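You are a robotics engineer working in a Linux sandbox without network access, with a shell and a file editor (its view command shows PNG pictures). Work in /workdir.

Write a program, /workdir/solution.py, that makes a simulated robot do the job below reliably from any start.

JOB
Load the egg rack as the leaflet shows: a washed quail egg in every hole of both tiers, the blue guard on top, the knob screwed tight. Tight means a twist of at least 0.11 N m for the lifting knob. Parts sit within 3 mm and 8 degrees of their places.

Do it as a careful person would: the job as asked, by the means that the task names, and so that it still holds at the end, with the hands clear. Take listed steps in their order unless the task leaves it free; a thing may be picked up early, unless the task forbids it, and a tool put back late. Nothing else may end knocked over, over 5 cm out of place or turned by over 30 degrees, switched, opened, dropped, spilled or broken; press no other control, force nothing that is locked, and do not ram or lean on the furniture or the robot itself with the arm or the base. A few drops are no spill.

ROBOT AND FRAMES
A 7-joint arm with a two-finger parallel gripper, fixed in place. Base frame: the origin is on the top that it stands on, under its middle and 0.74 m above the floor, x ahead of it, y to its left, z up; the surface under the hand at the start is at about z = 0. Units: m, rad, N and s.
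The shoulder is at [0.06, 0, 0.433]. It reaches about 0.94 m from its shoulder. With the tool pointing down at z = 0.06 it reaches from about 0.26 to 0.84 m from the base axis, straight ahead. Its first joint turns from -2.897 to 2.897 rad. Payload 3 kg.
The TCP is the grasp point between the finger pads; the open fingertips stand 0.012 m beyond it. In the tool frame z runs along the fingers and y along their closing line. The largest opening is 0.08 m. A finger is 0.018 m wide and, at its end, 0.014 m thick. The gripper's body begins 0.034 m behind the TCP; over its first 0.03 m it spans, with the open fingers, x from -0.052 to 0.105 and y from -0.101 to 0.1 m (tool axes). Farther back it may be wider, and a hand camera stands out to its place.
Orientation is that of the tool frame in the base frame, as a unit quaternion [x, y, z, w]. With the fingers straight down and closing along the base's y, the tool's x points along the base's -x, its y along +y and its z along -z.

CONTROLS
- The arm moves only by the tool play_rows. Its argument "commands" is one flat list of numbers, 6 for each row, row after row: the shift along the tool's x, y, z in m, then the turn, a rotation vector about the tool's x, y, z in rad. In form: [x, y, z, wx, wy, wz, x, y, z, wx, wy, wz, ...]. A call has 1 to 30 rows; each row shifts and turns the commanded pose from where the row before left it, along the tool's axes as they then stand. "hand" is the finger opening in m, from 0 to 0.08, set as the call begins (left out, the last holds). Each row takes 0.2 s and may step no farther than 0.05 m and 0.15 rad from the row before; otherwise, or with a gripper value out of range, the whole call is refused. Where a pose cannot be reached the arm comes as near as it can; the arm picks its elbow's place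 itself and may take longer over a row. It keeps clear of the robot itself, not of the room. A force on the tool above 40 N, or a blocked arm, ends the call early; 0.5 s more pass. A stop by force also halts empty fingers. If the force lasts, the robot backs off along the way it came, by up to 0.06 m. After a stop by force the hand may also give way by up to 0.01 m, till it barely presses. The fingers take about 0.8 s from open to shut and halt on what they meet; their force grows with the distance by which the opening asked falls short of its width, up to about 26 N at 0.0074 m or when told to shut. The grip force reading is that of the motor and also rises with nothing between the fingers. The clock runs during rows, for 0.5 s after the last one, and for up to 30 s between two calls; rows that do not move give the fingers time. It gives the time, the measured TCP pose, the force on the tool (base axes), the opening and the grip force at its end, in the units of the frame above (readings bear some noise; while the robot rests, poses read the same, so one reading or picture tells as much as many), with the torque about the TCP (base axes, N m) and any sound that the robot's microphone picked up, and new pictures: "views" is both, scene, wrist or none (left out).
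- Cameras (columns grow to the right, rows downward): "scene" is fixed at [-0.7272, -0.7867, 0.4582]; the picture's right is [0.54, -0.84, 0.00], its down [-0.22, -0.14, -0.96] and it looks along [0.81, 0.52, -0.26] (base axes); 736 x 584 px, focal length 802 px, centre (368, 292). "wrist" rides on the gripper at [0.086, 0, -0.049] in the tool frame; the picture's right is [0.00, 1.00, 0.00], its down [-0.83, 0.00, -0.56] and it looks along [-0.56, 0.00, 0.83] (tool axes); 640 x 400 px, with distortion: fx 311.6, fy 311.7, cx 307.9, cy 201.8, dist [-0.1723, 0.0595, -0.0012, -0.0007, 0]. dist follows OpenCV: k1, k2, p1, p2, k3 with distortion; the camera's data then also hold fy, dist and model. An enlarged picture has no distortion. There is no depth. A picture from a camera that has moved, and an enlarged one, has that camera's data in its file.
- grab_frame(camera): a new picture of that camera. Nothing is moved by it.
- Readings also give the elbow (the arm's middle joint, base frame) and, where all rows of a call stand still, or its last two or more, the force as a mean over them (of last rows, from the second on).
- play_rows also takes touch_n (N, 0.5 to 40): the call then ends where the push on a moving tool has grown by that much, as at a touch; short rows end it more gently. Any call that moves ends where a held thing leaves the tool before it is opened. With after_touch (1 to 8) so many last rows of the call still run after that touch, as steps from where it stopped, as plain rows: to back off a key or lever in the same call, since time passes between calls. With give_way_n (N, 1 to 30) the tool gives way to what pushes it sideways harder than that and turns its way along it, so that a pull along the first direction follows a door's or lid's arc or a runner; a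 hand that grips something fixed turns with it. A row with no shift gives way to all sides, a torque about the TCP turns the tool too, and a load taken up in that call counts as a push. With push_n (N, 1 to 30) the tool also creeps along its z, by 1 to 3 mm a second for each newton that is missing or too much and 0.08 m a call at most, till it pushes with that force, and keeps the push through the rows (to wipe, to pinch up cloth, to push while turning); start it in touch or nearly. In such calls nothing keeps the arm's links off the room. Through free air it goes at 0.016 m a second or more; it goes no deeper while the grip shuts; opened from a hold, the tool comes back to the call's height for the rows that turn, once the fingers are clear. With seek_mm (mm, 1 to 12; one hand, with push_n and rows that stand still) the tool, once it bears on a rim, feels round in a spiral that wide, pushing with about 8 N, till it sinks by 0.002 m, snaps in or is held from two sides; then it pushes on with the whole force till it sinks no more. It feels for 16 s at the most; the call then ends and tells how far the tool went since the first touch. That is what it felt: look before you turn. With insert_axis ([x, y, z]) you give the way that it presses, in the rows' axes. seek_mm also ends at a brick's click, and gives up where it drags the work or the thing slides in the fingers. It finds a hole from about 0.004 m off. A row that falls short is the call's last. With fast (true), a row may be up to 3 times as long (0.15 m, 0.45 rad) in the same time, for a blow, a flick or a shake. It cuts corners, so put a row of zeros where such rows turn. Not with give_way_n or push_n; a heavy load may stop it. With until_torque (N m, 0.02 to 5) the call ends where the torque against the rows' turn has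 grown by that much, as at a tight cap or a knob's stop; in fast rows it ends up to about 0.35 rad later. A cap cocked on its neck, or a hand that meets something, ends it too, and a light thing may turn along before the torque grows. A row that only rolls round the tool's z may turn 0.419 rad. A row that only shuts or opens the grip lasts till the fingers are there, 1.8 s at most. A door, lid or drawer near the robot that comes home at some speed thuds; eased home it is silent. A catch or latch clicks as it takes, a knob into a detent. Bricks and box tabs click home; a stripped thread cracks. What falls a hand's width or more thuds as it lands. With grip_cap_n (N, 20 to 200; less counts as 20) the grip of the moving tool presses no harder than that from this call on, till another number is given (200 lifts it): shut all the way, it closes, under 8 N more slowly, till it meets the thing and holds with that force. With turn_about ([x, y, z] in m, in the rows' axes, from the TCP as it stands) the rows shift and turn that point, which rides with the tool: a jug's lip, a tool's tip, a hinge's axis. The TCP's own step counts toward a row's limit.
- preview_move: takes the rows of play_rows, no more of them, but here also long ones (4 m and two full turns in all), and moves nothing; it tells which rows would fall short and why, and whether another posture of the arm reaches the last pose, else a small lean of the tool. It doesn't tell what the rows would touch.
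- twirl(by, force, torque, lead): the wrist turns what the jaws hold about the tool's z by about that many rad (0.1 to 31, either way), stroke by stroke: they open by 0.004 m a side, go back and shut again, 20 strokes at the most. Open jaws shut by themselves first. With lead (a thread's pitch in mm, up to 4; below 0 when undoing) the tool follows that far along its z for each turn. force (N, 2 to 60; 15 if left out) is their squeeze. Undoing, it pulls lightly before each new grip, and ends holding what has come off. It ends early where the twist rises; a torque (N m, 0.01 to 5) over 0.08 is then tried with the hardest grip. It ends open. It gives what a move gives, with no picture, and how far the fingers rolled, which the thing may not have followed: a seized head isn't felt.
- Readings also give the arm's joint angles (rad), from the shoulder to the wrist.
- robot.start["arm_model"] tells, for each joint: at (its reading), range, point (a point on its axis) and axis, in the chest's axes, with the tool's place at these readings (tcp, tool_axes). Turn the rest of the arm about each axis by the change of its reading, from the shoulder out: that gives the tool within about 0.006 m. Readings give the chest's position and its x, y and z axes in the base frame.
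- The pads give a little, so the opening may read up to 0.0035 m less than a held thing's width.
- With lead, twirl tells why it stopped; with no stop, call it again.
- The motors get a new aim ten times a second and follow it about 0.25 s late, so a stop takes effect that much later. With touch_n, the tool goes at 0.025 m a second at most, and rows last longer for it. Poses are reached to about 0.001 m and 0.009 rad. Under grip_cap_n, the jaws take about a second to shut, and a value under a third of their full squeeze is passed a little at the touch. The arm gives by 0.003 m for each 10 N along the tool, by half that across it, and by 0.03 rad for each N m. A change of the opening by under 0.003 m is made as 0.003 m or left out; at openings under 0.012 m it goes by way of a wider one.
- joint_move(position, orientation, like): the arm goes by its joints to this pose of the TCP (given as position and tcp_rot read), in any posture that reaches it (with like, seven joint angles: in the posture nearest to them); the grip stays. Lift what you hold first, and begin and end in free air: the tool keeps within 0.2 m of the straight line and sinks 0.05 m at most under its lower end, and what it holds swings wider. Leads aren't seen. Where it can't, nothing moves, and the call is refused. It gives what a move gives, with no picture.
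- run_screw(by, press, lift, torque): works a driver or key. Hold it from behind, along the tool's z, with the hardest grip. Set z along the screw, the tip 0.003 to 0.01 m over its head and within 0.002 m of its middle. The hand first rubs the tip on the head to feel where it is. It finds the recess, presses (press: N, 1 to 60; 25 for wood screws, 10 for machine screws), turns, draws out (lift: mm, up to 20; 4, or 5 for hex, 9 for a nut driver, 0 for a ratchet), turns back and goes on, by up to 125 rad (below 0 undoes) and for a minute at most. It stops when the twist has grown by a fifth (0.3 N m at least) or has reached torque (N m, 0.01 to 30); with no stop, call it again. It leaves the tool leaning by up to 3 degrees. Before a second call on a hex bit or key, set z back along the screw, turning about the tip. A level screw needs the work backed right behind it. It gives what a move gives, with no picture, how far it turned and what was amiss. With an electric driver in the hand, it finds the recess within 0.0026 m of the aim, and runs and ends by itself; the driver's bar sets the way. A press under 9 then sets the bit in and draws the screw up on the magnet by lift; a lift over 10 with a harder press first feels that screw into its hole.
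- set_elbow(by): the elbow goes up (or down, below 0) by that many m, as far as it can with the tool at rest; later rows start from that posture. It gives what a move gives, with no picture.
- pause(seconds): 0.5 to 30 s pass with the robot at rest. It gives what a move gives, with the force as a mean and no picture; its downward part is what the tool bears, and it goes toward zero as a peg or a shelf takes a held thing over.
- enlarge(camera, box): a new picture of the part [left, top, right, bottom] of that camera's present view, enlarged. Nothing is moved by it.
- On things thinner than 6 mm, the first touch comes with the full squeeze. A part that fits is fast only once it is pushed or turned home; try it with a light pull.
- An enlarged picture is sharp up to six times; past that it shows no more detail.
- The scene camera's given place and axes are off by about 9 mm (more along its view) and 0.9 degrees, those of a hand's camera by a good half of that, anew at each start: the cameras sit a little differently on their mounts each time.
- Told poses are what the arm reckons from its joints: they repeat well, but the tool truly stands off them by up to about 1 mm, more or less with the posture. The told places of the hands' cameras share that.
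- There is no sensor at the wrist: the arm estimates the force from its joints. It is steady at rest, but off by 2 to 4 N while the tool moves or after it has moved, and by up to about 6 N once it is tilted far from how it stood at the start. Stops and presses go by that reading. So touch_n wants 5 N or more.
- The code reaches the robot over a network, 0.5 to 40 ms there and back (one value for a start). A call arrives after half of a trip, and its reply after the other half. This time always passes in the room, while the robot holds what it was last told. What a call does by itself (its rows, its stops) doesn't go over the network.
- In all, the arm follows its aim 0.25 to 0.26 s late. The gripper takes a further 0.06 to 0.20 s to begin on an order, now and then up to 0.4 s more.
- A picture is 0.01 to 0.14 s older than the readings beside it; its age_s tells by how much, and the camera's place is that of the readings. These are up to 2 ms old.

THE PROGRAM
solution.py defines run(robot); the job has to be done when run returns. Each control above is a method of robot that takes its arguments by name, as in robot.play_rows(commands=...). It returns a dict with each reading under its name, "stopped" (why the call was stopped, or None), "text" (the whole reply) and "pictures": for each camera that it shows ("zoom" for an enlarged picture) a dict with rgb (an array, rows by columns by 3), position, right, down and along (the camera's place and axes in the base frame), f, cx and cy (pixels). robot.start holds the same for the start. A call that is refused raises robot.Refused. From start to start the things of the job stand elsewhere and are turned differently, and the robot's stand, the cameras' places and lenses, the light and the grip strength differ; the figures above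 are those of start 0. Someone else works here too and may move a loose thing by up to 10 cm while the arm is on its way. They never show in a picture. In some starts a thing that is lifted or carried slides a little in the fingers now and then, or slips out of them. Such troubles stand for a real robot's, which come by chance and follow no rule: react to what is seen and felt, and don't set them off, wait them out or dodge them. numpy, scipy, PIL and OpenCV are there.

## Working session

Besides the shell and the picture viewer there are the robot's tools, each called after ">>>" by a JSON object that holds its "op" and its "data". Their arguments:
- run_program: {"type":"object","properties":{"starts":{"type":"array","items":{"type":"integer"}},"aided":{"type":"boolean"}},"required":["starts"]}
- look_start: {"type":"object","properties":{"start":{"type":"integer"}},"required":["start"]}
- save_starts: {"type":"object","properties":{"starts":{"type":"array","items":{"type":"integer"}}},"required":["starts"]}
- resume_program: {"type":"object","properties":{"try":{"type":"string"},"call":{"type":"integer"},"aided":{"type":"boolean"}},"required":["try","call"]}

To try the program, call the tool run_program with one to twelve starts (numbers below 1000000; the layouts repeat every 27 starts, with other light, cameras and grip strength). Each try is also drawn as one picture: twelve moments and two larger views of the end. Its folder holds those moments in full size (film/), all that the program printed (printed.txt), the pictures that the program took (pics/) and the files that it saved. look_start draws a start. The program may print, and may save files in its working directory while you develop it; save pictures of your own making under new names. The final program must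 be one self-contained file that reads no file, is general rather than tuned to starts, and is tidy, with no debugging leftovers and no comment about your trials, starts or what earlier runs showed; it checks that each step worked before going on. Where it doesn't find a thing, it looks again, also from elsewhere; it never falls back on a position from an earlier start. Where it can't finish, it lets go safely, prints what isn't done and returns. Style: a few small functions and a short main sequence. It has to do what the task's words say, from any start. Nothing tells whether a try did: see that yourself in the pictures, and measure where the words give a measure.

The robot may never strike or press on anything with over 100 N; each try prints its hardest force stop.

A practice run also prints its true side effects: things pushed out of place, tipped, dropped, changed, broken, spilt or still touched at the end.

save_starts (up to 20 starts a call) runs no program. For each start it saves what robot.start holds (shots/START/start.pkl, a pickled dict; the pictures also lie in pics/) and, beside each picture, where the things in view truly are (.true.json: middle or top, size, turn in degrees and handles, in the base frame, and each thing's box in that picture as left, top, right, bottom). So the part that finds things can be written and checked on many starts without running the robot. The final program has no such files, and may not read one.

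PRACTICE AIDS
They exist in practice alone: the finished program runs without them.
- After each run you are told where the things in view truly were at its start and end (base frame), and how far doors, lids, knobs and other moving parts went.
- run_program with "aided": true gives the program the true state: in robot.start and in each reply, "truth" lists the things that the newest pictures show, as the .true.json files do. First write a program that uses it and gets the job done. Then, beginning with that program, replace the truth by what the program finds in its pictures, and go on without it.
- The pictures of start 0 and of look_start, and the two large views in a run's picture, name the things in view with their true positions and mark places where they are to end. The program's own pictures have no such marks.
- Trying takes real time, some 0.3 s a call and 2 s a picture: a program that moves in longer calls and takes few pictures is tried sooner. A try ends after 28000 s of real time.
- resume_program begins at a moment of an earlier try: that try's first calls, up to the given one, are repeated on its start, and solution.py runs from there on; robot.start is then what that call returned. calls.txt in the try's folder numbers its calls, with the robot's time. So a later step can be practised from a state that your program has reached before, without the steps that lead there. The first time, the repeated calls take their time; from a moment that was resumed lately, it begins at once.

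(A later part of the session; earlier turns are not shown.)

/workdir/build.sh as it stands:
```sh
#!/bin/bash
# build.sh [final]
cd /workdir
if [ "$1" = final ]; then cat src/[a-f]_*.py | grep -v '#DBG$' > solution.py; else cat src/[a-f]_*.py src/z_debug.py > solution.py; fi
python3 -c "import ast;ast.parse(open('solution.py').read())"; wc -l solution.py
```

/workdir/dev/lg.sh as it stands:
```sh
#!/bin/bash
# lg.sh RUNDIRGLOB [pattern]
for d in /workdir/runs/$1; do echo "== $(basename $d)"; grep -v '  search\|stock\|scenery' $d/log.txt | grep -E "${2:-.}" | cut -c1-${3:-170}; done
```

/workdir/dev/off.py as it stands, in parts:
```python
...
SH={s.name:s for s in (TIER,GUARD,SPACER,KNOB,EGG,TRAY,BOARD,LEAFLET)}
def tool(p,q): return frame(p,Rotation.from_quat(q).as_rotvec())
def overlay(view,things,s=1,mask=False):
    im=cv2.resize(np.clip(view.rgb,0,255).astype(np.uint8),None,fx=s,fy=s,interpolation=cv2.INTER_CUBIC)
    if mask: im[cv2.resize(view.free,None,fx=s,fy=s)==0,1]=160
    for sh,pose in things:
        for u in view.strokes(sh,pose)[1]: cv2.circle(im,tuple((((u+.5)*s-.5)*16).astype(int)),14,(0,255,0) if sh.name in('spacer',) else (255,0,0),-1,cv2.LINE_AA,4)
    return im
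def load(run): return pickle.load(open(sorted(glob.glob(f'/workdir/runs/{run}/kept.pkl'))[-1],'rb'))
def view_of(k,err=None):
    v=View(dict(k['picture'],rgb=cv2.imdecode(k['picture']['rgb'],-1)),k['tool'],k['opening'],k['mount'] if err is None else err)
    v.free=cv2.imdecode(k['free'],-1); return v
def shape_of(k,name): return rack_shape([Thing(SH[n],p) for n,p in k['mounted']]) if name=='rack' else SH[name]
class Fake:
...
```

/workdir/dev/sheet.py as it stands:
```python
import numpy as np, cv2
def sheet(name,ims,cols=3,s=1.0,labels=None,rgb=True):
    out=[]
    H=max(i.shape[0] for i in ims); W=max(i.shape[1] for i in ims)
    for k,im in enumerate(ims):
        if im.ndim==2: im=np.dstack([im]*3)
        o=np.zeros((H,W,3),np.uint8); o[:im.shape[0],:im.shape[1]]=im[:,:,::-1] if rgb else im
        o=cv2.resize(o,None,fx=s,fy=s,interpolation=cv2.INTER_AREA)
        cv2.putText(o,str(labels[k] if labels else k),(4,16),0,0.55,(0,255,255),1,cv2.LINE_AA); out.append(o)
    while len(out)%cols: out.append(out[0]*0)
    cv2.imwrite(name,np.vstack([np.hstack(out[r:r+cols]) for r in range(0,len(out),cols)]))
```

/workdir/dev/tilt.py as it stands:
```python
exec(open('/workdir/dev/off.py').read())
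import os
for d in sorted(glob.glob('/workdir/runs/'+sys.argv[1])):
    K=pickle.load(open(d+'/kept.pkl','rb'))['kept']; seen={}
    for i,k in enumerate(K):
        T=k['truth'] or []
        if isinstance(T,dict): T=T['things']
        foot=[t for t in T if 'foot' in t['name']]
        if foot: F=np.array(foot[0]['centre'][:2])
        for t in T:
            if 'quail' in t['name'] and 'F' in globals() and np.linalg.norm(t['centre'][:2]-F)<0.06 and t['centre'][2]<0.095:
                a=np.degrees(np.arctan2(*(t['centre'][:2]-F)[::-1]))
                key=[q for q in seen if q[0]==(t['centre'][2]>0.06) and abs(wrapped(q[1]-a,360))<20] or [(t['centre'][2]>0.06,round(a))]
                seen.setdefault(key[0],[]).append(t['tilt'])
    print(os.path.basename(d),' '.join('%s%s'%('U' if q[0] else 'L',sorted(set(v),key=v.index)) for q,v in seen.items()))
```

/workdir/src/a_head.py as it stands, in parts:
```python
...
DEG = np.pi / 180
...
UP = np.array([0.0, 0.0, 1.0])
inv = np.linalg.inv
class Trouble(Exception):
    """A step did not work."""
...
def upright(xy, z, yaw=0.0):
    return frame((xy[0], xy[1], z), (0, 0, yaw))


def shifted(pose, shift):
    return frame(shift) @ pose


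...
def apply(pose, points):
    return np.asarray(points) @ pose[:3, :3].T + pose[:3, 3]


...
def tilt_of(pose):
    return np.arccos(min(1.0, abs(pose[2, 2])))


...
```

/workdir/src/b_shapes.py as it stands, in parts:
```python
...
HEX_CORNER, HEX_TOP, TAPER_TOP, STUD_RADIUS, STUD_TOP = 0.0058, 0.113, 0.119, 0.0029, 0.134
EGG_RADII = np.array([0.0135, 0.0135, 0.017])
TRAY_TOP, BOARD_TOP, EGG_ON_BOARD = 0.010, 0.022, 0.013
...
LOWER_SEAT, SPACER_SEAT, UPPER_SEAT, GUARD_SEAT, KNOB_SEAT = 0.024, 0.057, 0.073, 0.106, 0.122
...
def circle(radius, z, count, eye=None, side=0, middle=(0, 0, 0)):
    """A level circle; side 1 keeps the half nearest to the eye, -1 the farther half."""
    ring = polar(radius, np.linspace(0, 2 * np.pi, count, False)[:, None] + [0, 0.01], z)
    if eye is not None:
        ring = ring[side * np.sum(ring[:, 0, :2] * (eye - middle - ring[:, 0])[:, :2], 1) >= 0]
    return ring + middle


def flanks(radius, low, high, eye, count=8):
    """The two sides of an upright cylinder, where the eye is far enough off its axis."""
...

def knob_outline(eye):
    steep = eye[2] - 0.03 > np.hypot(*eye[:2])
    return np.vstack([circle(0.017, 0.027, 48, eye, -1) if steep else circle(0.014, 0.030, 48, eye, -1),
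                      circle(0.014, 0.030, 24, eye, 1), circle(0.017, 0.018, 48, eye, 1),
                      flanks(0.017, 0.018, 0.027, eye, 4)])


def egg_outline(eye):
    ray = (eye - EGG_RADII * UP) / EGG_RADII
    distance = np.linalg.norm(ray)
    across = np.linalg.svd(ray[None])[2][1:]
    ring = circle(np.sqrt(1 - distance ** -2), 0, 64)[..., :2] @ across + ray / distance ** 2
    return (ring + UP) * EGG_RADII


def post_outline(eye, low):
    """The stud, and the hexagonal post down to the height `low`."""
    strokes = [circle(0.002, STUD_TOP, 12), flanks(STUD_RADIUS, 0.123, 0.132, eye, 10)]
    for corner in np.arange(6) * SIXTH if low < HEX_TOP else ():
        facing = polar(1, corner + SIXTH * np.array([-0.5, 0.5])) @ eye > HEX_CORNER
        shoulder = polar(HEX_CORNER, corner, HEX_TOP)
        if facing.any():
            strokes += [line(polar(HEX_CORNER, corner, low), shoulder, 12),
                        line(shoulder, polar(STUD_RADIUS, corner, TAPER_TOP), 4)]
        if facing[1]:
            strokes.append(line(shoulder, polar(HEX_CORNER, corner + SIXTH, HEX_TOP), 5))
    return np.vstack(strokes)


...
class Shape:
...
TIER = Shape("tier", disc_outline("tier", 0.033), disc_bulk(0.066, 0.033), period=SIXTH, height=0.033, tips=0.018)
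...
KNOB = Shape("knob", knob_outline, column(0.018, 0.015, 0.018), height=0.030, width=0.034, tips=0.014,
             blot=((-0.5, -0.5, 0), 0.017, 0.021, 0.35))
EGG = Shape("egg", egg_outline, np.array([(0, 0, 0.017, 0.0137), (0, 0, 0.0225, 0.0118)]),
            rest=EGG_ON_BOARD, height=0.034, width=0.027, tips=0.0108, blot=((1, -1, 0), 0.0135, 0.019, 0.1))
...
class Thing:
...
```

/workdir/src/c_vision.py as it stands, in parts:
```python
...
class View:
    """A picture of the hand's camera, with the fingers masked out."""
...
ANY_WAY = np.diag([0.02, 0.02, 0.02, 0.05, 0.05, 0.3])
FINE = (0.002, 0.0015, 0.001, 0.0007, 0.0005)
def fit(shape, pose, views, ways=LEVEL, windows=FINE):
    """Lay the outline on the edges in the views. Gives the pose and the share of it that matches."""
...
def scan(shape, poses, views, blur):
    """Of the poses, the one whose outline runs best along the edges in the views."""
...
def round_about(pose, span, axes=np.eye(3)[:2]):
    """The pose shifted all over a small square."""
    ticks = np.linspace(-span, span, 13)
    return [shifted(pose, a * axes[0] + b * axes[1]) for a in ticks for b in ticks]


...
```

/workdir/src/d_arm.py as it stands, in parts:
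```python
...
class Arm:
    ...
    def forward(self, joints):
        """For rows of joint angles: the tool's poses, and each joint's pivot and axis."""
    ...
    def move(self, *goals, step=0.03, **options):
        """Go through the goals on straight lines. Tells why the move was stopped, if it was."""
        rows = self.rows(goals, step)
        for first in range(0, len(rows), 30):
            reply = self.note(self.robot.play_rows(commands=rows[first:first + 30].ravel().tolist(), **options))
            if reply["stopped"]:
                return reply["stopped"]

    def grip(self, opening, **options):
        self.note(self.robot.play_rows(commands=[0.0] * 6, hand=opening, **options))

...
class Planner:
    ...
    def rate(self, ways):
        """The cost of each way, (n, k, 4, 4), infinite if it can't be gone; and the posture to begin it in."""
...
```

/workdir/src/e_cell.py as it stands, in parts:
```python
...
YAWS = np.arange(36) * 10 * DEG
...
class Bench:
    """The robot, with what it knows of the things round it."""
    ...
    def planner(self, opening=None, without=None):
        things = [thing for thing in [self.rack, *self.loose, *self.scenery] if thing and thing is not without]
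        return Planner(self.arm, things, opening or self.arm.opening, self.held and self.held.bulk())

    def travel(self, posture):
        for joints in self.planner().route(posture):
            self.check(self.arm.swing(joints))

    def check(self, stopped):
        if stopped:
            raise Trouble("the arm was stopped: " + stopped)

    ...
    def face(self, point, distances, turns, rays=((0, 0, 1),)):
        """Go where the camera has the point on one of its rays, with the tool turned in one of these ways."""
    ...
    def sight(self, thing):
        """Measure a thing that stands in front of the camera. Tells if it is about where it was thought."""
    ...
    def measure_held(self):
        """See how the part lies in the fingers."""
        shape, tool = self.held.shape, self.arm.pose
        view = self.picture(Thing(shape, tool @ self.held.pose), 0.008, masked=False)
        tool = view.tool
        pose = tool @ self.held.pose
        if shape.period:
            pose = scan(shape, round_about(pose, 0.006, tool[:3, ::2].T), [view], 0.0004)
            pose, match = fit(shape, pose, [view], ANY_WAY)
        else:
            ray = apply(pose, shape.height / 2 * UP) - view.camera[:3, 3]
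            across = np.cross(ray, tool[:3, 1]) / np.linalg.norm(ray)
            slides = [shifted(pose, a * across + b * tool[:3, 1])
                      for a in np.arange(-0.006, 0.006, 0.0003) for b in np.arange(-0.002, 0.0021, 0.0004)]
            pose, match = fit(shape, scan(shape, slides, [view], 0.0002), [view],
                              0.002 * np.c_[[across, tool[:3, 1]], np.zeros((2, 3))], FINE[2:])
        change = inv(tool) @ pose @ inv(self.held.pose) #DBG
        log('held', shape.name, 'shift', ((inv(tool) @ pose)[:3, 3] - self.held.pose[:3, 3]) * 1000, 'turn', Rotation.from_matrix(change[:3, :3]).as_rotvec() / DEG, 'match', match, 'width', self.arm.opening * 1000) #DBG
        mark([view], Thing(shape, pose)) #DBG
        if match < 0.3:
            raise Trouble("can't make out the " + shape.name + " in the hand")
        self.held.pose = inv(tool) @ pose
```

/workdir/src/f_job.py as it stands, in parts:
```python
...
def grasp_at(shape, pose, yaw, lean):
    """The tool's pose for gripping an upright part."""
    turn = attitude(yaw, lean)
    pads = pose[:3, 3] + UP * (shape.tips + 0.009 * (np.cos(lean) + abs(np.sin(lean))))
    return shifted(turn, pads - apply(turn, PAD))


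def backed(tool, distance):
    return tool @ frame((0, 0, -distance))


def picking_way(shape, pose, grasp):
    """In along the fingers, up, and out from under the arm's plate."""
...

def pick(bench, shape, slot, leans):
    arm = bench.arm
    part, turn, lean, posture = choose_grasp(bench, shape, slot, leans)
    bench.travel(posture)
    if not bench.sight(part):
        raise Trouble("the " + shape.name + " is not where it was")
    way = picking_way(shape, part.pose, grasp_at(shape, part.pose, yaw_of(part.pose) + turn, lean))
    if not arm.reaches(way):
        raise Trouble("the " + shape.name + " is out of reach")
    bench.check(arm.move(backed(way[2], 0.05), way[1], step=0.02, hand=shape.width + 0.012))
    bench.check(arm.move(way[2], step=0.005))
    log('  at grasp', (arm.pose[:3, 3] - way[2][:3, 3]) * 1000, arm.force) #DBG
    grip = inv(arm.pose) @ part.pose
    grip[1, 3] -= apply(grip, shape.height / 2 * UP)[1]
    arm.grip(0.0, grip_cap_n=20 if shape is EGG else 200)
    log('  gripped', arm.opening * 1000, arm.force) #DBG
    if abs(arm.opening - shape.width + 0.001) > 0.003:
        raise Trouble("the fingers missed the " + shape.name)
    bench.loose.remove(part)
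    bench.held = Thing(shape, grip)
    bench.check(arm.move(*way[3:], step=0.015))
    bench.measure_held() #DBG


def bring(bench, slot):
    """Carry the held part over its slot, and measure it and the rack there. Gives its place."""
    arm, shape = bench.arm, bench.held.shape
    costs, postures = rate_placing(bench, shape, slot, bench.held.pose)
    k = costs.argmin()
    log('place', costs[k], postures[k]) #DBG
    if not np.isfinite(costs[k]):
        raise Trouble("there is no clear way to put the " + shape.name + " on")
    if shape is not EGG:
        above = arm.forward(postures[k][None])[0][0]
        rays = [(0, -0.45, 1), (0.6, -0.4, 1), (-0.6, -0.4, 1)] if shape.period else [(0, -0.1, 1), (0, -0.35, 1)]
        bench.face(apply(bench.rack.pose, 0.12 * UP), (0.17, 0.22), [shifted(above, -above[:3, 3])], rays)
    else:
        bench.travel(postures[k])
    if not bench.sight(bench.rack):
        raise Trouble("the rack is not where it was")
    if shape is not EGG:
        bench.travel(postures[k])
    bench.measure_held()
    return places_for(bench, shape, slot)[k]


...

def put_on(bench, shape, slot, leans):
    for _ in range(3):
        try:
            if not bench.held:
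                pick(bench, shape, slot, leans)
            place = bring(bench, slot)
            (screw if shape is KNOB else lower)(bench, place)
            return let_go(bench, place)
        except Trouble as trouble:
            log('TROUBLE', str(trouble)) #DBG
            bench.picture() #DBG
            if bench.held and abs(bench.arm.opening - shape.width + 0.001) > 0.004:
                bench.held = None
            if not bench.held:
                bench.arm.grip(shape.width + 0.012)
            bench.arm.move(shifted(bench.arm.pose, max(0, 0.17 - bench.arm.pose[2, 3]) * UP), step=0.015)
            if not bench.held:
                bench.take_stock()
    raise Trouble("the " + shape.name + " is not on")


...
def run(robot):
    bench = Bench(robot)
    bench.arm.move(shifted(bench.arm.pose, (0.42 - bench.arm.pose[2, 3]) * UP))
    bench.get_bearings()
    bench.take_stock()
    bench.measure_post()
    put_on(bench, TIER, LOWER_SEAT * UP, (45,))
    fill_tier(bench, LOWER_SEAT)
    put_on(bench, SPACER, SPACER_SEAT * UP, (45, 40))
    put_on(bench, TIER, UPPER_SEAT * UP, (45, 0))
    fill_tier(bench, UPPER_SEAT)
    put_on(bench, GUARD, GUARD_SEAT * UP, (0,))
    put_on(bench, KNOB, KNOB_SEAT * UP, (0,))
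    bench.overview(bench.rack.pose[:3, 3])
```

View /workdir/v/a.png

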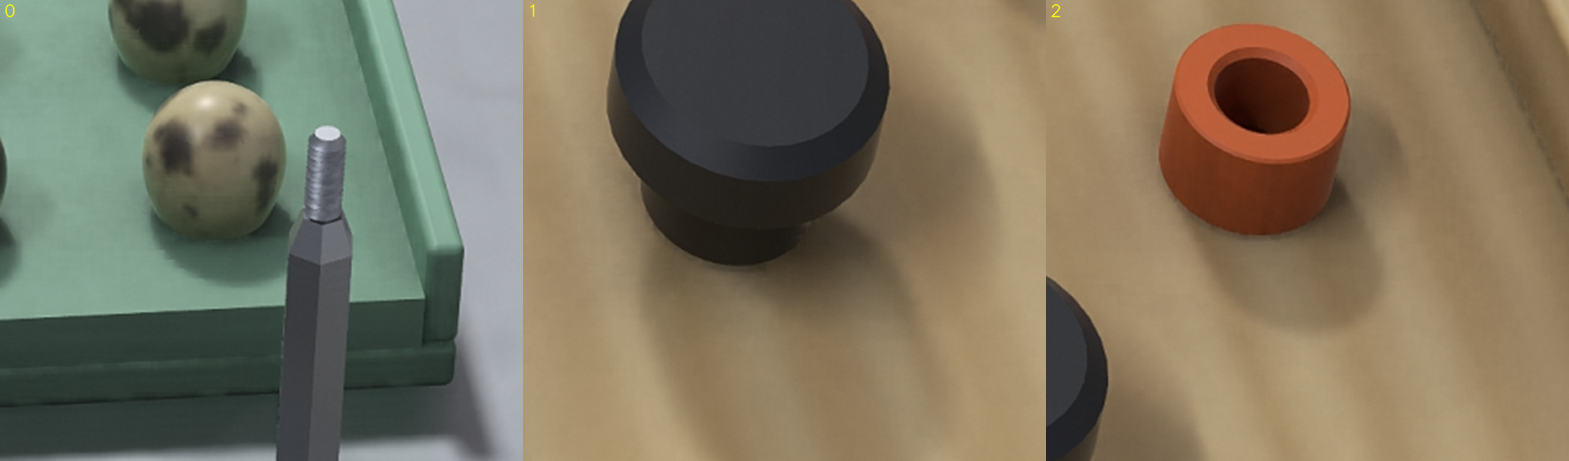

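```bash
cd /workdir && cat > /tmp/t10.py <<'E'
exec(open('/workdir/dev/off.py').read())
def egg(a,c,k):
    R=np.array([a,a,c])/1e3
    def o(eye):
        ray=(eye-0.017*UP)/R; d=np.linalg.norm(ray); u=np.cross(ray,[0.3,0.9,0.1]); u/=np.linalg.norm(u); v=np.cross(ray/d,u)
        ring=circle(np.sqrt(1-d**-2),0,64)[...,:2]@np.array([u,v])+ray/d**2
        ring[...,:2]*=1+k*ring[...,2:]
        return ring*R+0.017*UP
    return Shape('egg',o,None)
S=[]
for run in ('009_start20','009_start3'):
    K=load(run)['kept']
    for i,k in enumerate(K):
        if len(k['marks'])==1 and k['marks'][0][0]=='egg':
            v=view_of(k); T=k['tool']
            if k['held']:
                if K[i-1]['marks'][0][0]!='egg': continue
                lean=round(tilt_of(T)/DEG/10)*10*DEG; p=T@inv(grasp_at(EGG,np.eye(4),0,lean))
                ray=apply(p,0.017*UP)-v.camera[:3,3]; ax=np.array([np.cross(ray,T[:3,1])/np.linalg.norm(ray),T[:3,1]])
            else: p=k['marks'][0][1]; ax=np.eye(3)[:2]
            S.append((v,p,ax,bool(k['held'])))
def trial(a,c,k):
    sh=egg(a,c,k); out=[]
    for v,p,ax,h in S:
        q=scan(sh,round_about(p,0.0024,ax)[::3],[v],0.0004)
        q,m=fit(sh,q,[v],0.002*np.c_[ax,np.zeros((2,3))],(0.001,0.0007,0.0005,0.0004)); out.append(m)
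    out=np.array(out); H=np.array([s[3] for s in S]); print((a,c,k),'held %.3f board %.3f'%(out[H].mean(),out[~H].mean()))
for P in [(13.5,17,0),(13.3,16.5,0),(13.3,16.5,0.06),(13.3,16.5,0.12),(13.2,16.8,0.12),(13.2,16.5,0.17),(13.1,16.5,0.12),(13.3,16.5,-0.1),(13.2,17,0.17)]: trial(*P)
E
python3 /tmp/t10.py
```

```text
(13.5, 17, 0) held 0.633 board 0.775
(13.3, 16.5, 0) held 0.649 board 0.727
(13.3, 16.5, 0.06) held 0.705 board 0.766
(13.3, 16.5, 0.12) held 0.745 board 0.785
(13.2, 16.8, 0.12) held 0.701 board 0.754
(13.2, 16.5, 0.17) held 0.747 board 0.762
(13.1, 16.5, 0.12) held 0.746 board 0.678
(13.3, 16.5, -0.1) held 0.652 board 0.641
(13.2, 17, 0.17) held 0.680 board 0.788
```

```bash
cd /workdir && python3 - <<'E'
exec(open('/workdir/dev/off.py').read())
K=load('009_start3')['kept']; K2=load('009_start20')['kept']
ims=[]
for k in (K[19],K[18],K[82],K2[78],K[81],K[50]):
    v=view_of(k); n,p=k['marks'][0]; sh=shape_of(k,n)
    ims.append(overlay(v,[(sh,p)],mask=n=='rack'))
sheet('v/a.png',ims,3,0.75)
E
```

```text
(no output)
```

View /workdir/v/a.png

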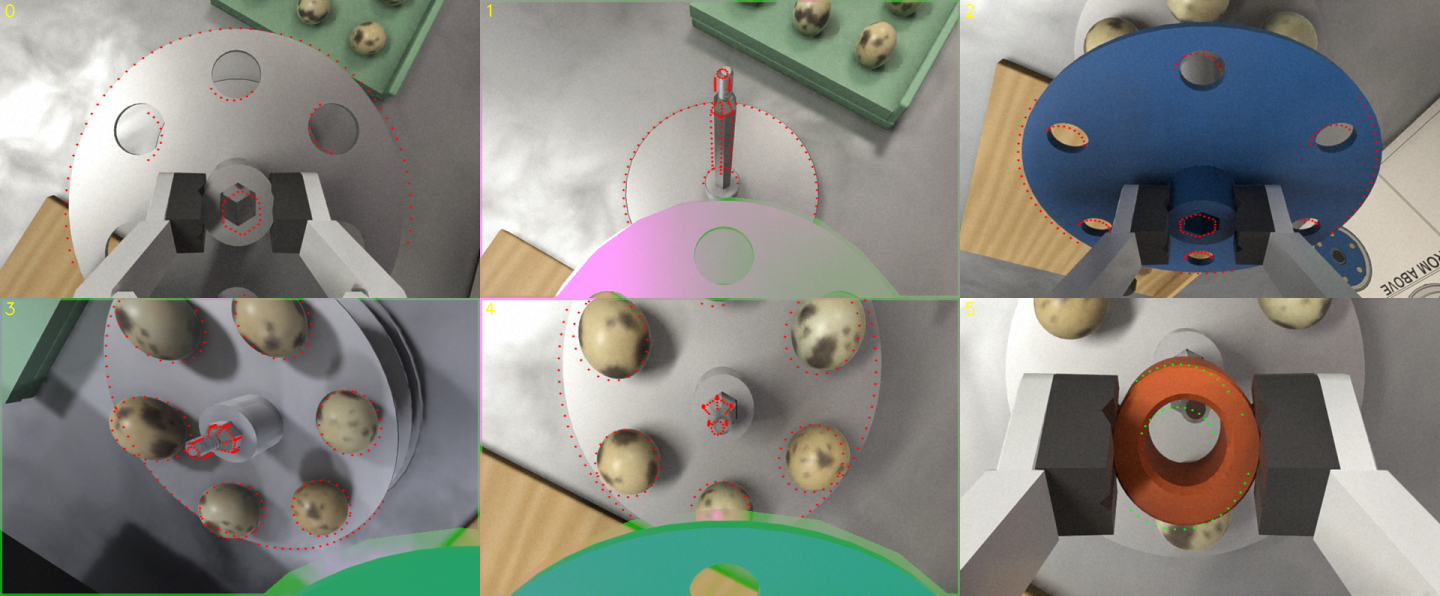

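```bash
cd /workdir && python3 - <<'E'
p='src/b_shapes.py'; s=open(p).read()
s=s.replace("EGG_RADII = np.array([0.0135, 0.0135, 0.017])","EGG_RADII, EGG_TAPER = np.array([0.0133, 0.0133, 0.0165]), 0.14        # it stands on its pointed end")
old=s[s.index("def knob_outline"):s.index("def post_outline")]
new='''def knob_outline(eye):
    steep = eye[2] - 0.03 > 0.85 * np.hypot(*eye[:2])
    return np.vstack([circle(0.0172, 0.027, 48, eye, -1) if steep else circle(0.0139, 0.030, 48, eye, -1),
                      circle(0.0139, 0.030, 16, eye, 1), circle(0.0172, 0.017, 48, eye, 1),
                      flanks(0.0172, 0.017, 0.027, eye, 4)])


def egg_outline(eye):
    ray = (eye - 0.017 * UP) / EGG_RADII
    distance = np.linalg.norm(ray)
    across = np.linalg.svd(ray[None])[2][1:]
    ring = circle(np.sqrt(1 - distance ** -2), 0, 64)[..., :2] @ across + ray / distance ** 2
    ring[..., :2] *= 1 + EGG_TAPER * ring[..., 2:]
    return ring * EGG_RADII + 0.017 * UP


'''
s=s.replace(old,new)
s=s.replace("np.array([(0, 0, 0.017, 0.0137), (0, 0, 0.0225, 0.0118)])","np.array([(0, 0, 0.0195, 0.0137), (0, 0, 0.011, 0.011)])")
open(p,'w').write(s)

p='src/e_cell.py'; s=open(p).read()
old=s[s.index("        pose = tool @ self.held.pose\n"):s.index("        change = inv(tool) @ pose @ inv(self.held.pose) #DBG")]
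new='''        pose = tool @ self.held.pose
        ray = apply(pose, shape.height / 2 * UP) - view.camera[:3, 3]
        across = np.cross(ray, tool[:3, 1]) / np.linalg.norm(ray)
        ways = ANY_WAY if shape.period else 0.002 * np.c_[[across], np.zeros((1, 3))]
        slid = scan(shape, [shifted(pose, a * across) for a in np.arange(-0.008, 0.008, 0.0003)], [view], 0.0002)
        pose, match = max((fit(shape, guess, [view], ways, FINE[0 if shape.period else 2:]) for guess in (pose, slid)),
                          key=lambda result: result[1])
'''
s=s.replace(old,new)
open(p,'w').write(s)

p='src/f_job.py'; s=open(p).read()
old=s[s.index("    if shape is not EGG:\n        above = arm.forward"):s.index("    bench.measure_held()\n    return places_for")]
new='''    if shape is TIER:
        above = arm.forward(postures[k][None])[0][0]
        bench.face(apply(bench.rack.pose, 0.12 * UP), (0.17, 0.22), [shifted(above, -above[:3, 3])],
                   [(0, -0.45, 1), (0.6, -0.4, 1), (-0.6, -0.4, 1)])
    else:
        bench.travel(postures[k])
    if not bench.sight(bench.rack):
        raise Trouble("the rack is not where it was")
    if shape is TIER:
        bench.travel(postures[k])
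'''
s=s.replace(old,new)
s=s.replace('''    bench.check(arm.move(backed(way[2], 0.05), way[1], step=0.02, hand=shape.width + 0.012))
    bench.check(arm.move(way[2], step=0.005))''','''    bench.check(arm.move(backed(way[2], 0.055), backed(way[2], 0.03), step=0.015, hand=shape.width + 0.012))
    bench.check(arm.move(way[2], step=0.005, touch_n=10))''')
s=s.replace('''def put_on(bench''','''def set_down(bench, xy, z):
    """Stand the held part on a free spot."""
    arm, part = bench.arm, bench.held
    places = [upright(xy, z, yaw) for yaw in YAWS[::2]]
    ways = [picking_way(part.shape, place, place @ inv(part.pose))[::-1] for place in places]
    costs, postures = bench.planner(part.shape.width + 0.012).rate(ways)
    if not np.isfinite(costs.min()):
        raise Trouble("there is no clear way to set the " + part.shape.name + " down")
    way = ways[costs.argmin()]
    bench.travel(postures[costs.argmin()])
    bench.check(arm.move(*way[1:3], step=0.015))
    arm.move(shifted(way[3], -0.002 * UP), step=0.004, touch_n=6)
    arm.grip(part.shape.width + 0.012)
    bench.held = None
    bench.loose.append(Thing(part.shape, places[costs.argmin()]))
    bench.check(arm.move(*way[4:], step=0.015))


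def put_on(bench''')
s=s.replace('''                pick(bench, shape, slot, leans)
            place''','''                pick(bench, shape, slot, leans)
            if shape is KNOB and tilt_of(bench.held.pose) > 0.1:
                set_down(bench, apply(bench.scenery[0].pose, (0.0, 0.07, 0))[:2], TRAY_TOP)
                pick(bench, shape, slot, leans)
            place''')
s=s.replace("put_on(bench, KNOB, KNOB_SEAT * UP, (0,))","put_on(bench, KNOB, KNOB_SEAT * UP, (0, 40))")
open(p,'w').write(s)
E
./build.sh; cat > /tmp/t7.py <<'E'
exec(open('/workdir/dev/off.py').read())
for run in ('009_start3','009_start20'):
  D=load(run); K=D['kept']; b=Bench(Fake(D['start']))
  for i,k in enumerate(K):
    if k['marks'] and k['held'] and k['marks'][0][0]==k['held'][0] and (k['held'][0]!='egg' or i<40):
        v=view_of(k); b.picture=lambda *a,**kw:v; sh=SH[k['held'][0]]
        if K[i-1]['marks'] and K[i-1]['marks'][0][0]==sh.name:
            g=k['held'][1].copy(); g[1,3]-=apply(g,sh.height/2*UP)[1]
        v.free[:]=View(dict(k['picture'],rgb=v.rgb),k['tool'],k['opening'],k['mount']).free
        b.held=Thing(sh,g); b.arm.pose=k['tool']; print(i,end=' '); b.measure_held(); g=b.held.pose
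E
python3 /tmp/t7.py | cut -c1-90
```

```text
1130 solution.py
17 held tier shift [0.85 -0.19 0.73] turn [0.06 0.28 0.26] match 0.95 width 79.90
19 held tier shift [-0.01 0.04 -0.07] turn [-0.01 -0.17 -0.04] match 0.95 width 79.90
22 held tier shift [0.26 0.02 0.13] turn [0.16 0.53 -0.02] match 0.97 width 79.90
24 held egg shift [0.69 -0.00 1.03] turn [0.00 -0.00 0.00] match 0.95 width 79.90
26 held egg shift [0.06 -0.00 0.09] turn [0.00 0.00 0.00] match 0.93 width 79.90
28 held egg shift [0.47 0.00 0.70] turn [-0.00 -0.00 -0.00] match 0.85 width 79.90
30 held egg shift [-0.02 -0.00 -0.03] turn [0.00 0.00 0.00] match 0.90 width 79.90
32 held egg shift [0.53 -0.00 0.78] turn [-0.00 0.00 0.00] match 0.93 width 79.90
34 held egg shift [-0.02 -0.00 -0.02] turn [-0.00 0.00 -0.00] match 1.00 width 79.90
36 held egg shift [0.66 0.00 0.95] turn [-0.00 0.00 -0.00] match 0.97 width 79.90
38 held egg shift [-0.02 -0.00 -0.02] turn [0.00 0.00 0.00] match 0.95 width 79.90
48 held spacer shift [0.35 -0.00 0.53] turn [0.00 -0.00 0.00] match 0.60 width 79.90
50 held spacer shift [-0.04 0.00 -0.06] turn [0.00 0.00 0.00] match 0.65 width 79.90
52 held tier shift [-0.52 -0.01 0.18] turn [-0.14 -0.04 0.14] match 0.90 width 79.90
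54 held tier shift [-0.14 -0.01 -0.04] turn [0.01 0.04 0.04] match 0.95 width 79.90
80 held guard shift [0.08 0.03 0.17] turn [-0.07 0.12 0.20] match 0.94 width 79.90
82 held guard shift [-0.01 -0.05 0.07] turn [0.02 -0.02 -0.00] match 0.95 width 79.90
17 held tier shift [0.17 -0.04 0.37] turn [0.08 0.01 0.06] match 0.93 width 80.00
19 held tier shift [0.02 0.01 -0.04] turn [-0.04 0.04 -0.06] match 0.97 width 80.00
21 held egg shift [0.12 -0.00 0.19] turn [0.00 -0.00 0.00] match 0.70 width 80.00
23 held egg shift [0.02 0.00 0.03] turn [-0.00 0.00 0.00] match 0.65 width 80.00
25 held egg shift [0.27 -0.00 0.45] turn [0.00 0.00 0.00] match 0.54 width 80.00
27 held egg shift [-0.01 0.00 -0.01] turn [0.00 0.00 0.00] match 0.68 width 80.00
29 held egg shift [-0.15 0.00 -0.25] turn [0.00 -0.00 0.00] match 0.59 width 80.00
31 held egg shift [0.01 -0.00 0.02] turn [-0.00 0.00 0.00] match 0.49 width 80.00
33 held egg shift [-0.04 -0.00 -0.07] turn [-0.00 -0.00 0.00] match 0.43 width 80.00
35 held egg shift [-0.58 0.00 -0.96] turn [-0.00 -0.00 0.00] match 0.62 width 80.00
37 held egg shift [-0.01 0.00 -0.01] turn [0.00 -0.00 -0.00] match 0.62 width 80.00
39 held egg shift [0.10 0.00 0.17] turn [0.00 0.00 -0.00] match 0.43 width 80.00
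45 held spacer shift [-0.01 0.00 -0.02] turn [-0.00 -0.00 0.00] match 0.69 width 80.00
47 held spacer shift [0.01 0.00 0.02] turn [0.00 -0.00 -0.00] match 0.68 width 80.00
49 held tier shift [0.30 -0.07 -0.03] turn [-0.04 -0.05 -0.06] match 0.97 width 80.00
51 held tier shift [-0.02 0.05 -0.01] turn [0.03 -0.05 0.02] match 0.97 width 80.00
77 held guard shift [-0.40 -0.01 0.33] turn [0.10 -0.05 -0.05] match 0.95 width 80.00
```

>>> {"op": "run_program", "data": {"starts": [0,1,2,5,6,7], "aided": true}}

```text
start 0: the program ran to its end; ended at 144 s after 115 calls; force stops 0; side effects: er tier1 is still touched; picture: runs/011_start0/film.png
truly, at the start (base frame, m): egg rack foot middle [0.339, -0.101, 0.067], turned -126.0 degrees; egg tier middle [0.151, -0.176, 0.027], turned -137.0 degrees; washed quail egg middle [0.489, 0.186, 0.03], turned -135.0 degrees; washed quail egg middle [0.453, 0.15, 0.03], turned -45.0 degrees; washed quail egg middle [0.416, 0.113, 0.03], turned 45.0 degrees; washed quail egg middle [0.379, 0.076, 0.03], turned 135.0 degrees; washed quail egg middle [0.526, 0.15, 0.03], turned -135.0 degrees; washed quail egg middle [0.489, 0.113, 0.03], turned -45.0 degrees; egg tier middle [0.034, -0.286, 0.027], turned -137.0 degrees; washed quail egg middle [0.453, 0.076, 0.03], turned 45.0 degrees; washed quail egg middle [0.416, 0.04, 0.03], turned 135.0 degrees; washed quail egg middle [0.563, 0.113, 0.03], turned -135.0 degrees; washed quail egg middle [0.526, 0.076, 0.03], turned -45.0 degrees; washed quail egg middle [0.489, 0.04, 0.03], turned 45.0 degrees; washed quail egg middle [0.452, 0.003, 0.03], turned 135.0 degrees; orange spacer middle [0.188, -0.359, 0.018], turned 49.0 degrees
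truly, at the end (base frame, m): egg rack foot middle [0.339, -0.101, 0.067], turned -126.0 degrees; egg tier middle [0.151, -0.176, 0.027], turned -137.0 degrees; washed quail egg middle [0.489, 0.186, 0.03], turned -135.0 degrees; washed quail egg middle [0.453, 0.15, 0.03], turned -45.0 degrees; washed quail egg middle [0.416, 0.113, 0.03], turned 45.0 degrees; washed quail egg middle [0.379, 0.076, 0.03], turned 135.0 degrees; washed quail egg middle [0.526, 0.15, 0.03], turned -135.0 degrees; washed quail egg middle [0.489, 0.113, 0.03], turned -45.0 degrees; egg tier middle [0.336, -0.094, 0.159], turned -128.0 degrees; washed quail egg middle [0.453, 0.076, 0.03], turned 45.0 degrees; washed quail egg middle [0.416, 0.04, 0.03], turned 135.0 degrees; washed quail egg middle [0.563, 0.113, 0.03], turned -135.0 degrees; washed quail egg middle [0.526, 0.076, 0.03], turned -45.0 degrees; washed quail egg middle [0.489, 0.04, 0.03], turned 45.0 degrees; washed quail egg middle [0.452, 0.003, 0.03], turned 135.0 degrees; orange spacer middle [0.188, -0.359, 0.018], turned 49.0 degrees
.py", line 1060, in put_on
    raise Trouble("the " + shape.name + " is not on")
<run_path>.Trouble: the tier is not on

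mounted 0 real 102 s, cpu 19 s

start 1: the program ran to its end; ended at 341 s after 271 calls; force stops 0; side effects: none; picture: runs/011_start1/film.png
truly, at the start (base frame, m): egg rack foot middle [0.35, 0.132, 0.067], turned -82.0 degrees; egg tier middle [0.221, -0.054, 0.027], turned -89.0 degrees; washed quail egg middle [0.214, 0.428, 0.03], turned -90.0 degrees; washed quail egg middle [0.214, 0.376, 0.03], turned 0.0 degrees; washed quail egg middle [0.214, 0.324, 0.03], turned 90.0 degrees; washed quail egg middle [0.214, 0.272, 0.03], turned 180.0 degrees; washed quail egg middle [0.266, 0.428, 0.03], turned -90.0 degrees; washed quail egg middle [0.266, 0.376, 0.03], turned 0.0 degrees; egg tier middle [0.223, -0.214, 0.027], turned -89.0 degrees; washed quail egg middle [0.266, 0.324, 0.03], turned 90.0 degrees; washed quail egg middle [0.266, 0.272, 0.03], turned 180.0 degrees; washed quail egg middle [0.318, 0.428, 0.03], turned -90.0 degrees; washed quail egg middle [0.318, 0.376, 0.03], turned 0.0 degrees; washed quail egg middle [0.318, 0.324, 0.03], turned 90.0 degrees; washed quail egg middle [0.318, 0.272, 0.03], turned 180.0 degrees; orange spacer middle [0.407, -0.135, 0.018], turned -89.0 degrees
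truly, at the end (base frame, m): egg rack foot middle [0.35, 0.132, 0.067], turned -82.0 degrees; egg tier middle [0.221, -0.054, 0.027], turned -89.0 degrees; washed quail egg middle [0.344, 0.178, 0.036], turned -179.0 degrees; washed quail egg middle [0.308, 0.149, 0.036], turned 170.0 degrees; washed quail egg middle [0.315, 0.104, 0.036], turned -39.0 degrees; washed quail egg middle [0.357, 0.087, 0.035], turned 149.0 degrees; washed quail egg middle [0.266, 0.429, 0.03], turned -92.0 degrees; washed quail egg middle [0.266, 0.377, 0.03], turned -2.0 degrees; egg tier middle [0.351, 0.132, 0.041], turned -22.0 degrees; washed quail egg middle [0.393, 0.115, 0.036], turned -23.0 degrees; washed quail egg middle [0.387, 0.16, 0.036], turned -151.0 degrees; washed quail egg middle [0.318, 0.429, 0.03], turned -92.0 degrees; washed quail egg middle [0.318, 0.377, 0.03], turned -1.0 degrees; washed quail egg middle [0.318, 0.325, 0.03], turned 89.0 degrees; washed quail egg middle [0.317, 0.273, 0.03], turned 179.0 degrees; orange spacer middle [0.407, -0.135, 0.018], turned -89.0 degrees
y", line 1060, in put_on
    raise Trouble("the " + shape.name + " is not on")
<run_path>.Trouble: the spacer is not on

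mounted 7 real 226 s, cpu 36 s

start 2: the program ran to its end; ended at 621 s after 529 calls; force stops 0; side effects: er knob is still touched; picture: runs/011_start2/film.png
truly, at the start (base frame, m): egg rack foot middle [0.329, 0.126, 0.067], turned 177.0 degrees; egg tier middle [0.245, -0.043, 0.027], turned -90.0 degrees; washed quail egg middle [0.214, 0.428, 0.03], turned -90.0 degrees; washed quail egg middle [0.214, 0.376, 0.03], turned 0.0 degrees; washed quail egg middle [0.214, 0.324, 0.03], turned 90.0 degrees; washed quail egg middle [0.214, 0.272, 0.03], turned 180.0 degrees; washed quail egg middle [0.266, 0.428, 0.03], turned -90.0 degrees; washed quail egg middle [0.266, 0.376, 0.03], turned 0.0 degrees; egg tier middle [0.245, -0.203, 0.027], turned -90.0 degrees; washed quail egg middle [0.266, 0.324, 0.03], turned 90.0 degrees; washed quail egg middle [0.266, 0.272, 0.03], turned 180.0 degrees; washed quail egg middle [0.318, 0.428, 0.03], turned -90.0 degrees; washed quail egg middle [0.318, 0.376, 0.03], turned 0.0 degrees; washed quail egg middle [0.318, 0.324, 0.03], turned 90.0 degrees; washed quail egg middle [0.318, 0.272, 0.03], turned 180.0 degrees; orange spacer middle [0.412, -0.16, 0.018], turned -165.0 degrees
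truly, at the end (base frame, m): egg rack foot middle [0.329, 0.126, 0.067], turned 177.0 degrees; egg tier middle [0.33, 0.126, 0.09], turned -62.0 degrees; washed quail egg middle [0.353, 0.165, 0.036], turned -118.0 degrees; washed quail egg middle [0.307, 0.165, 0.036], turned 29.0 degrees; washed quail egg middle [0.284, 0.125, 0.036], turned -89.0 degrees; washed quail egg middle [0.375, 0.125, 0.036], turned 150.0 degrees; washed quail egg middle [0.352, 0.085, 0.036], turned -152.0 degrees; egg tier middle [0.329, 0.125, 0.041], turned -61.0 degrees; washed quail egg middle [0.354, 0.165, 0.085], turned 99.0 degrees; washed quail egg middle [0.308, 0.166, 0.085], turned -31.0 degrees; washed quail egg middle [0.284, 0.127, 0.085], turned -79.0 degrees; washed quail egg middle [0.351, 0.085, 0.085], turned 39.0 degrees; washed quail egg middle [0.376, 0.124, 0.085], turned -13.0 degrees; blue egg guard middle [0.33, 0.126, 0.114], turned 178.0 degrees; lifting knob middle [0.339, 0.07, 0.159], turned 90.0 degrees; tier board middle [0.31, -0.123, 0.016], turned -90.0 degrees
.py", line 1060, in put_on
    raise Trouble("the " + shape.name + " is not on")
<run_path>.Trouble: the knob is not on

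mounted 16 real 403 s, cpu 50 s

start 5: the program ran to its end; ended at 571 s after 480 calls; force stops 0; side effects: er guard is still touched; picture: runs/011_start5/film.png
truly, at the start (base frame, m): egg rack foot middle [0.338, -0.142, 0.067], turned -146.0 degrees; egg tier middle [0.141, -0.216, 0.027], turned -141.0 degrees; washed quail egg middle [0.454, 0.151, 0.03], turned -135.0 degrees; washed quail egg middle [0.417, 0.114, 0.03], turned -45.0 degrees; washed quail egg middle [0.381, 0.078, 0.03], turned 45.0 degrees; washed quail egg middle [0.344, 0.041, 0.03], turned 135.0 degrees; washed quail egg middle [0.491, 0.114, 0.03], turned -135.0 degrees; washed quail egg middle [0.454, 0.078, 0.03], turned -45.0 degrees; egg tier middle [0.017, -0.317, 0.027], turned -141.0 degrees; washed quail egg middle [0.417, 0.041, 0.03], turned 45.0 degrees; washed quail egg middle [0.38, 0.004, 0.03], turned 135.0 degrees; washed quail egg middle [0.527, 0.078, 0.03], turned -135.0 degrees; washed quail egg middle [0.491, 0.041, 0.03], turned -45.0 degrees; washed quail egg middle [0.454, 0.004, 0.03], turned 45.0 degrees; washed quail egg middle [0.417, -0.033, 0.03], turned 135.0 degrees; orange spacer middle [0.126, -0.406, 0.018], turned -138.0 degrees
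truly, at the end (base frame, m): egg rack foot middle [0.338, -0.142, 0.067], turned -146.0 degrees; egg tier middle [0.339, -0.142, 0.09], turned -87.0 degrees; washed quail egg middle [0.335, -0.096, 0.036], turned -14.0 degrees; washed quail egg middle [0.297, -0.122, 0.036], turned 154.0 degrees; washed quail egg middle [0.376, -0.116, 0.036], turned -153.0 degrees; washed quail egg middle [0.336, -0.096, 0.085], turned 74.0 degrees; egg tier middle [0.338, -0.142, 0.041], turned -85.0 degrees; washed quail egg middle [0.377, -0.117, 0.085], turned 65.0 degrees; washed quail egg middle [0.3, -0.167, 0.085], turned -65.0 degrees; washed quail egg middle [0.298, -0.121, 0.085], turned -37.0 degrees; washed quail egg middle [0.38, -0.163, 0.085], turned -178.0 degrees; blue egg guard middle [0.354, -0.122, 0.161], turned 95.0 degrees; lifting knob middle [0.083, -0.493, 0.025], turned -175.0 degrees; green egg board middle [0.439, 0.057, 0.016], turned -135.0 degrees; egg rack leaflet middle [0.456, -0.392, 0.133], turned -136.0 degrees; tier board middle [0.12, -0.317, 0.016], turned -141.0 degrees
py", line 1060, in put_on
    raise Trouble("the " + shape.name + " is not on")
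<run_path>.Trouble: the guard is not on

mounted 15 real 365 s, cpu 47 s

start 6: the program ran to its end; ended at 112 s after 88 calls; force stops 0; side effects: er tier0 is still touched; picture: runs/011_start6/film.png
truly, at the start (base frame, m): egg rack foot middle [0.382, 0.089, 0.067], turned 91.0 degrees; egg tier middle [0.253, -0.092, 0.027], turned -89.0 degrees; washed quail egg middle [0.214, 0.378, 0.03], turned -90.0 degrees; washed quail egg middle [0.214, 0.326, 0.03], turned 0.0 degrees; washed quail egg middle [0.214, 0.274, 0.03], turned 90.0 degrees; washed quail egg middle [0.214, 0.222, 0.03], turned 180.0 degrees; washed quail egg middle [0.266, 0.378, 0.03], turned -90.0 degrees; washed quail egg middle [0.266, 0.326, 0.03], turned 0.0 degrees; egg tier middle [0.255, -0.252, 0.027], turned -89.0 degrees; washed quail egg middle [0.266, 0.274, 0.03], turned 90.0 degrees; washed quail egg middle [0.266, 0.222, 0.03], turned 180.0 degrees; washed quail egg middle [0.318, 0.378, 0.03], turned -90.0 degrees; washed quail egg middle [0.318, 0.326, 0.03], turned 0.0 degrees; washed quail egg middle [0.318, 0.274, 0.03], turned 90.0 degrees; washed quail egg middle [0.318, 0.222, 0.03], turned 180.0 degrees; orange spacer middle [0.375, -0.193, 0.018], turned -1.0 degrees
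truly, at the end (base frame, m): egg rack foot middle [0.389, 0.05, 0.067], turned 75.0 degrees; egg tier middle [0.389, 0.194, 0.15], turned 11.0 degrees; washed quail egg middle [0.214, 0.378, 0.03], turned -90.0 degrees; washed quail egg middle [0.214, 0.326, 0.03], turned 0.0 degrees; washed quail egg middle [0.214, 0.274, 0.03], turned 90.0 degrees; washed quail egg middle [0.214, 0.222, 0.03], turned 180.0 degrees; washed quail egg middle [0.266, 0.378, 0.03], turned -90.0 degrees; washed quail egg middle [0.266, 0.326, 0.03], turned 0.0 degrees; egg tier middle [0.282, -0.267, 0.027], turned -90.0 degrees; washed quail egg middle [0.266, 0.274, 0.03], turned 90.0 degrees; washed quail egg middle [0.266, 0.222, 0.03], turned 180.0 degrees; washed quail egg middle [0.318, 0.378, 0.03], turned -90.0 degrees; washed quail egg middle [0.318, 0.326, 0.03], turned 0.0 degrees; washed quail egg middle [0.318, 0.274, 0.03], turned 90.0 degrees; washed quail egg middle [0.318, 0.222, 0.03], turned 180.0 degrees; orange spacer middle [0.375, -0.196, 0.018], turned -2.0 degrees
.py", line 1060, in put_on
    raise Trouble("the " + shape.name + " is not on")
<run_path>.Trouble: the tier is not on

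mounted 0 real 92 s, cpu 19 s

start 7: the program ran to its end; ended at 84 s after 56 calls; force stops 0; side effects: none; picture: runs/011_start7/film.png
truly, at the start (base frame, m): egg rack foot middle [0.347, 0.12, 0.067], turned -80.0 degrees; egg tier middle [0.254, -0.07, 0.027], turned -92.0 degrees; washed quail egg middle [0.214, 0.428, 0.03], turned -90.0 degrees; washed quail egg middle [0.214, 0.376, 0.03], turned 0.0 degrees; washed quail egg middle [0.214, 0.324, 0.03], turned 90.0 degrees; washed quail egg middle [0.214, 0.272, 0.03], turned 180.0 degrees; washed quail egg middle [0.266, 0.428, 0.03], turned -90.0 degrees; washed quail egg middle [0.266, 0.376, 0.03], turned 0.0 degrees; egg tier middle [0.248, -0.23, 0.027], turned -92.0 degrees; washed quail egg middle [0.266, 0.324, 0.03], turned 90.0 degrees; washed quail egg middle [0.266, 0.272, 0.03], turned 180.0 degrees; washed quail egg middle [0.318, 0.428, 0.03], turned -90.0 degrees; washed quail egg middle [0.318, 0.376, 0.03], turned 0.0 degrees; washed quail egg middle [0.318, 0.324, 0.03], turned 90.0 degrees; washed quail egg middle [0.318, 0.272, 0.03], turned 180.0 degrees; orange spacer middle [0.411, -0.281, 0.018], turned 116.0 degrees
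truly, at the end (base frame, m): egg rack foot middle [0.277, 0.146, 0.067], turned -86.0 degrees; egg tier middle [0.254, -0.07, 0.027], turned -92.0 degrees; washed quail egg middle [0.214, 0.428, 0.03], turned -90.0 degrees; washed quail egg middle [0.214, 0.376, 0.03], turned 0.0 degrees; washed quail egg middle [0.214, 0.324, 0.03], turned 90.0 degrees; washed quail egg middle [0.214, 0.272, 0.03], turned 180.0 degrees; washed quail egg middle [0.266, 0.428, 0.03], turned -90.0 degrees; washed quail egg middle [0.266, 0.376, 0.03], turned 0.0 degrees; egg tier middle [0.248, -0.23, 0.027], turned -92.0 degrees; washed quail egg middle [0.266, 0.324, 0.03], turned 90.0 degrees; washed quail egg middle [0.266, 0.272, 0.03], turned 180.0 degrees; washed quail egg middle [0.318, 0.428, 0.03], turned -90.0 degrees; washed quail egg middle [0.318, 0.376, 0.03], turned 0.0 degrees; washed quail egg middle [0.318, 0.324, 0.03], turned 90.0 degrees; washed quail egg middle [0.318, 0.272, 0.03], turned 180.0 degrees; orange spacer middle [0.411, -0.281, 0.018], turned 116.0 degrees
 in measure_post
    raise Trouble("can't make out the rack's post")
<run_path>.Trouble: can't make out the rack's post

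mounted 0 real 71 s, cpu 18 s
```

```bash
cd /workdir && python3 dev/tilt.py '011*'; dev/lg.sh '011*' 'TROUBLE|NOTE.*(left|slip|fell|thud|sound|heard|blocked|limit)|twirl|knob down|calib' 330
```

```text
011_start0 
011_start1 L[1] L[3, 4] L[0] L[1] L[4] L[0]
011_start2 L[1] L[2, 1] L[2, 3] L[4] L[1] L[0] U[1, 0] U[1] U[3] U[1] U[2] U[0]
011_start5 L[4] L[3] L[1, 2] L[0] L[0] L[1] U[3] U[0, 1] U[1, 2] U[1] U[1] U[1]
011_start6 
011_start7 
== 011_start0
 39 calib rms 0.14 6 [0.82 3.93 2.27] [-0.10 -0.03 0.07]
 84 TROUBLE the tier does not go down
 97 TROUBLE the tier does not go down
112 TROUBLE the tier does not go down
== 011_start1
 43 calib rms 0.25 6 [-1.02 6.77 -2.52] [0.10 -0.75 0.13]
236 TROUBLE there is no clear way to take the spacer
247 TROUBLE there is no clear way to take the spacer
259 TROUBLE there is no clear way to take the spacer
== 011_start2
 43 calib rms 0.17 6 [2.29 3.99 -7.81] [-0.33 -0.02 -0.12]
154 TROUBLE the arm was stopped: it found no way there; nothing moved
251 TROUBLE the spacer is not where it was
375 TROUBLE the arm was stopped: it found no way there; nothing moved
511 TROUBLE the arm was stopped: it found no way there; nothing moved
519 TROUBLE the arm was stopped: it found no way there; nothing moved
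526 TROUBLE the arm was stopped: it found no way there; nothing moved
== 011_start5
 40 calib rms 0.15 5 [0.61 -1.12 10.92] [-0.26 -0.01 -0.08]
236 TROUBLE the spacer is not where it was
462 TROUBLE the arm was stopped: it found no way there; nothing moved
470 TROUBLE the arm was stopped: it found no way there; nothing moved
477 TROUBLE the arm was stopped: it found no way there; nothing moved
== 011_start6
 36 calib rms 0.18 5 [3.34 3.37 1.75] [-0.34 0.32 -0.43]
 73 TROUBLE the tier does not go down
 79 TROUBLE the rack is not where it was
 85 TROUBLE the rack is not where it was
== 011_start7
 40 calib rms 0.19 6 [6.37 -5.77 -11.94] [-0.32 0.03 -0.18]
```

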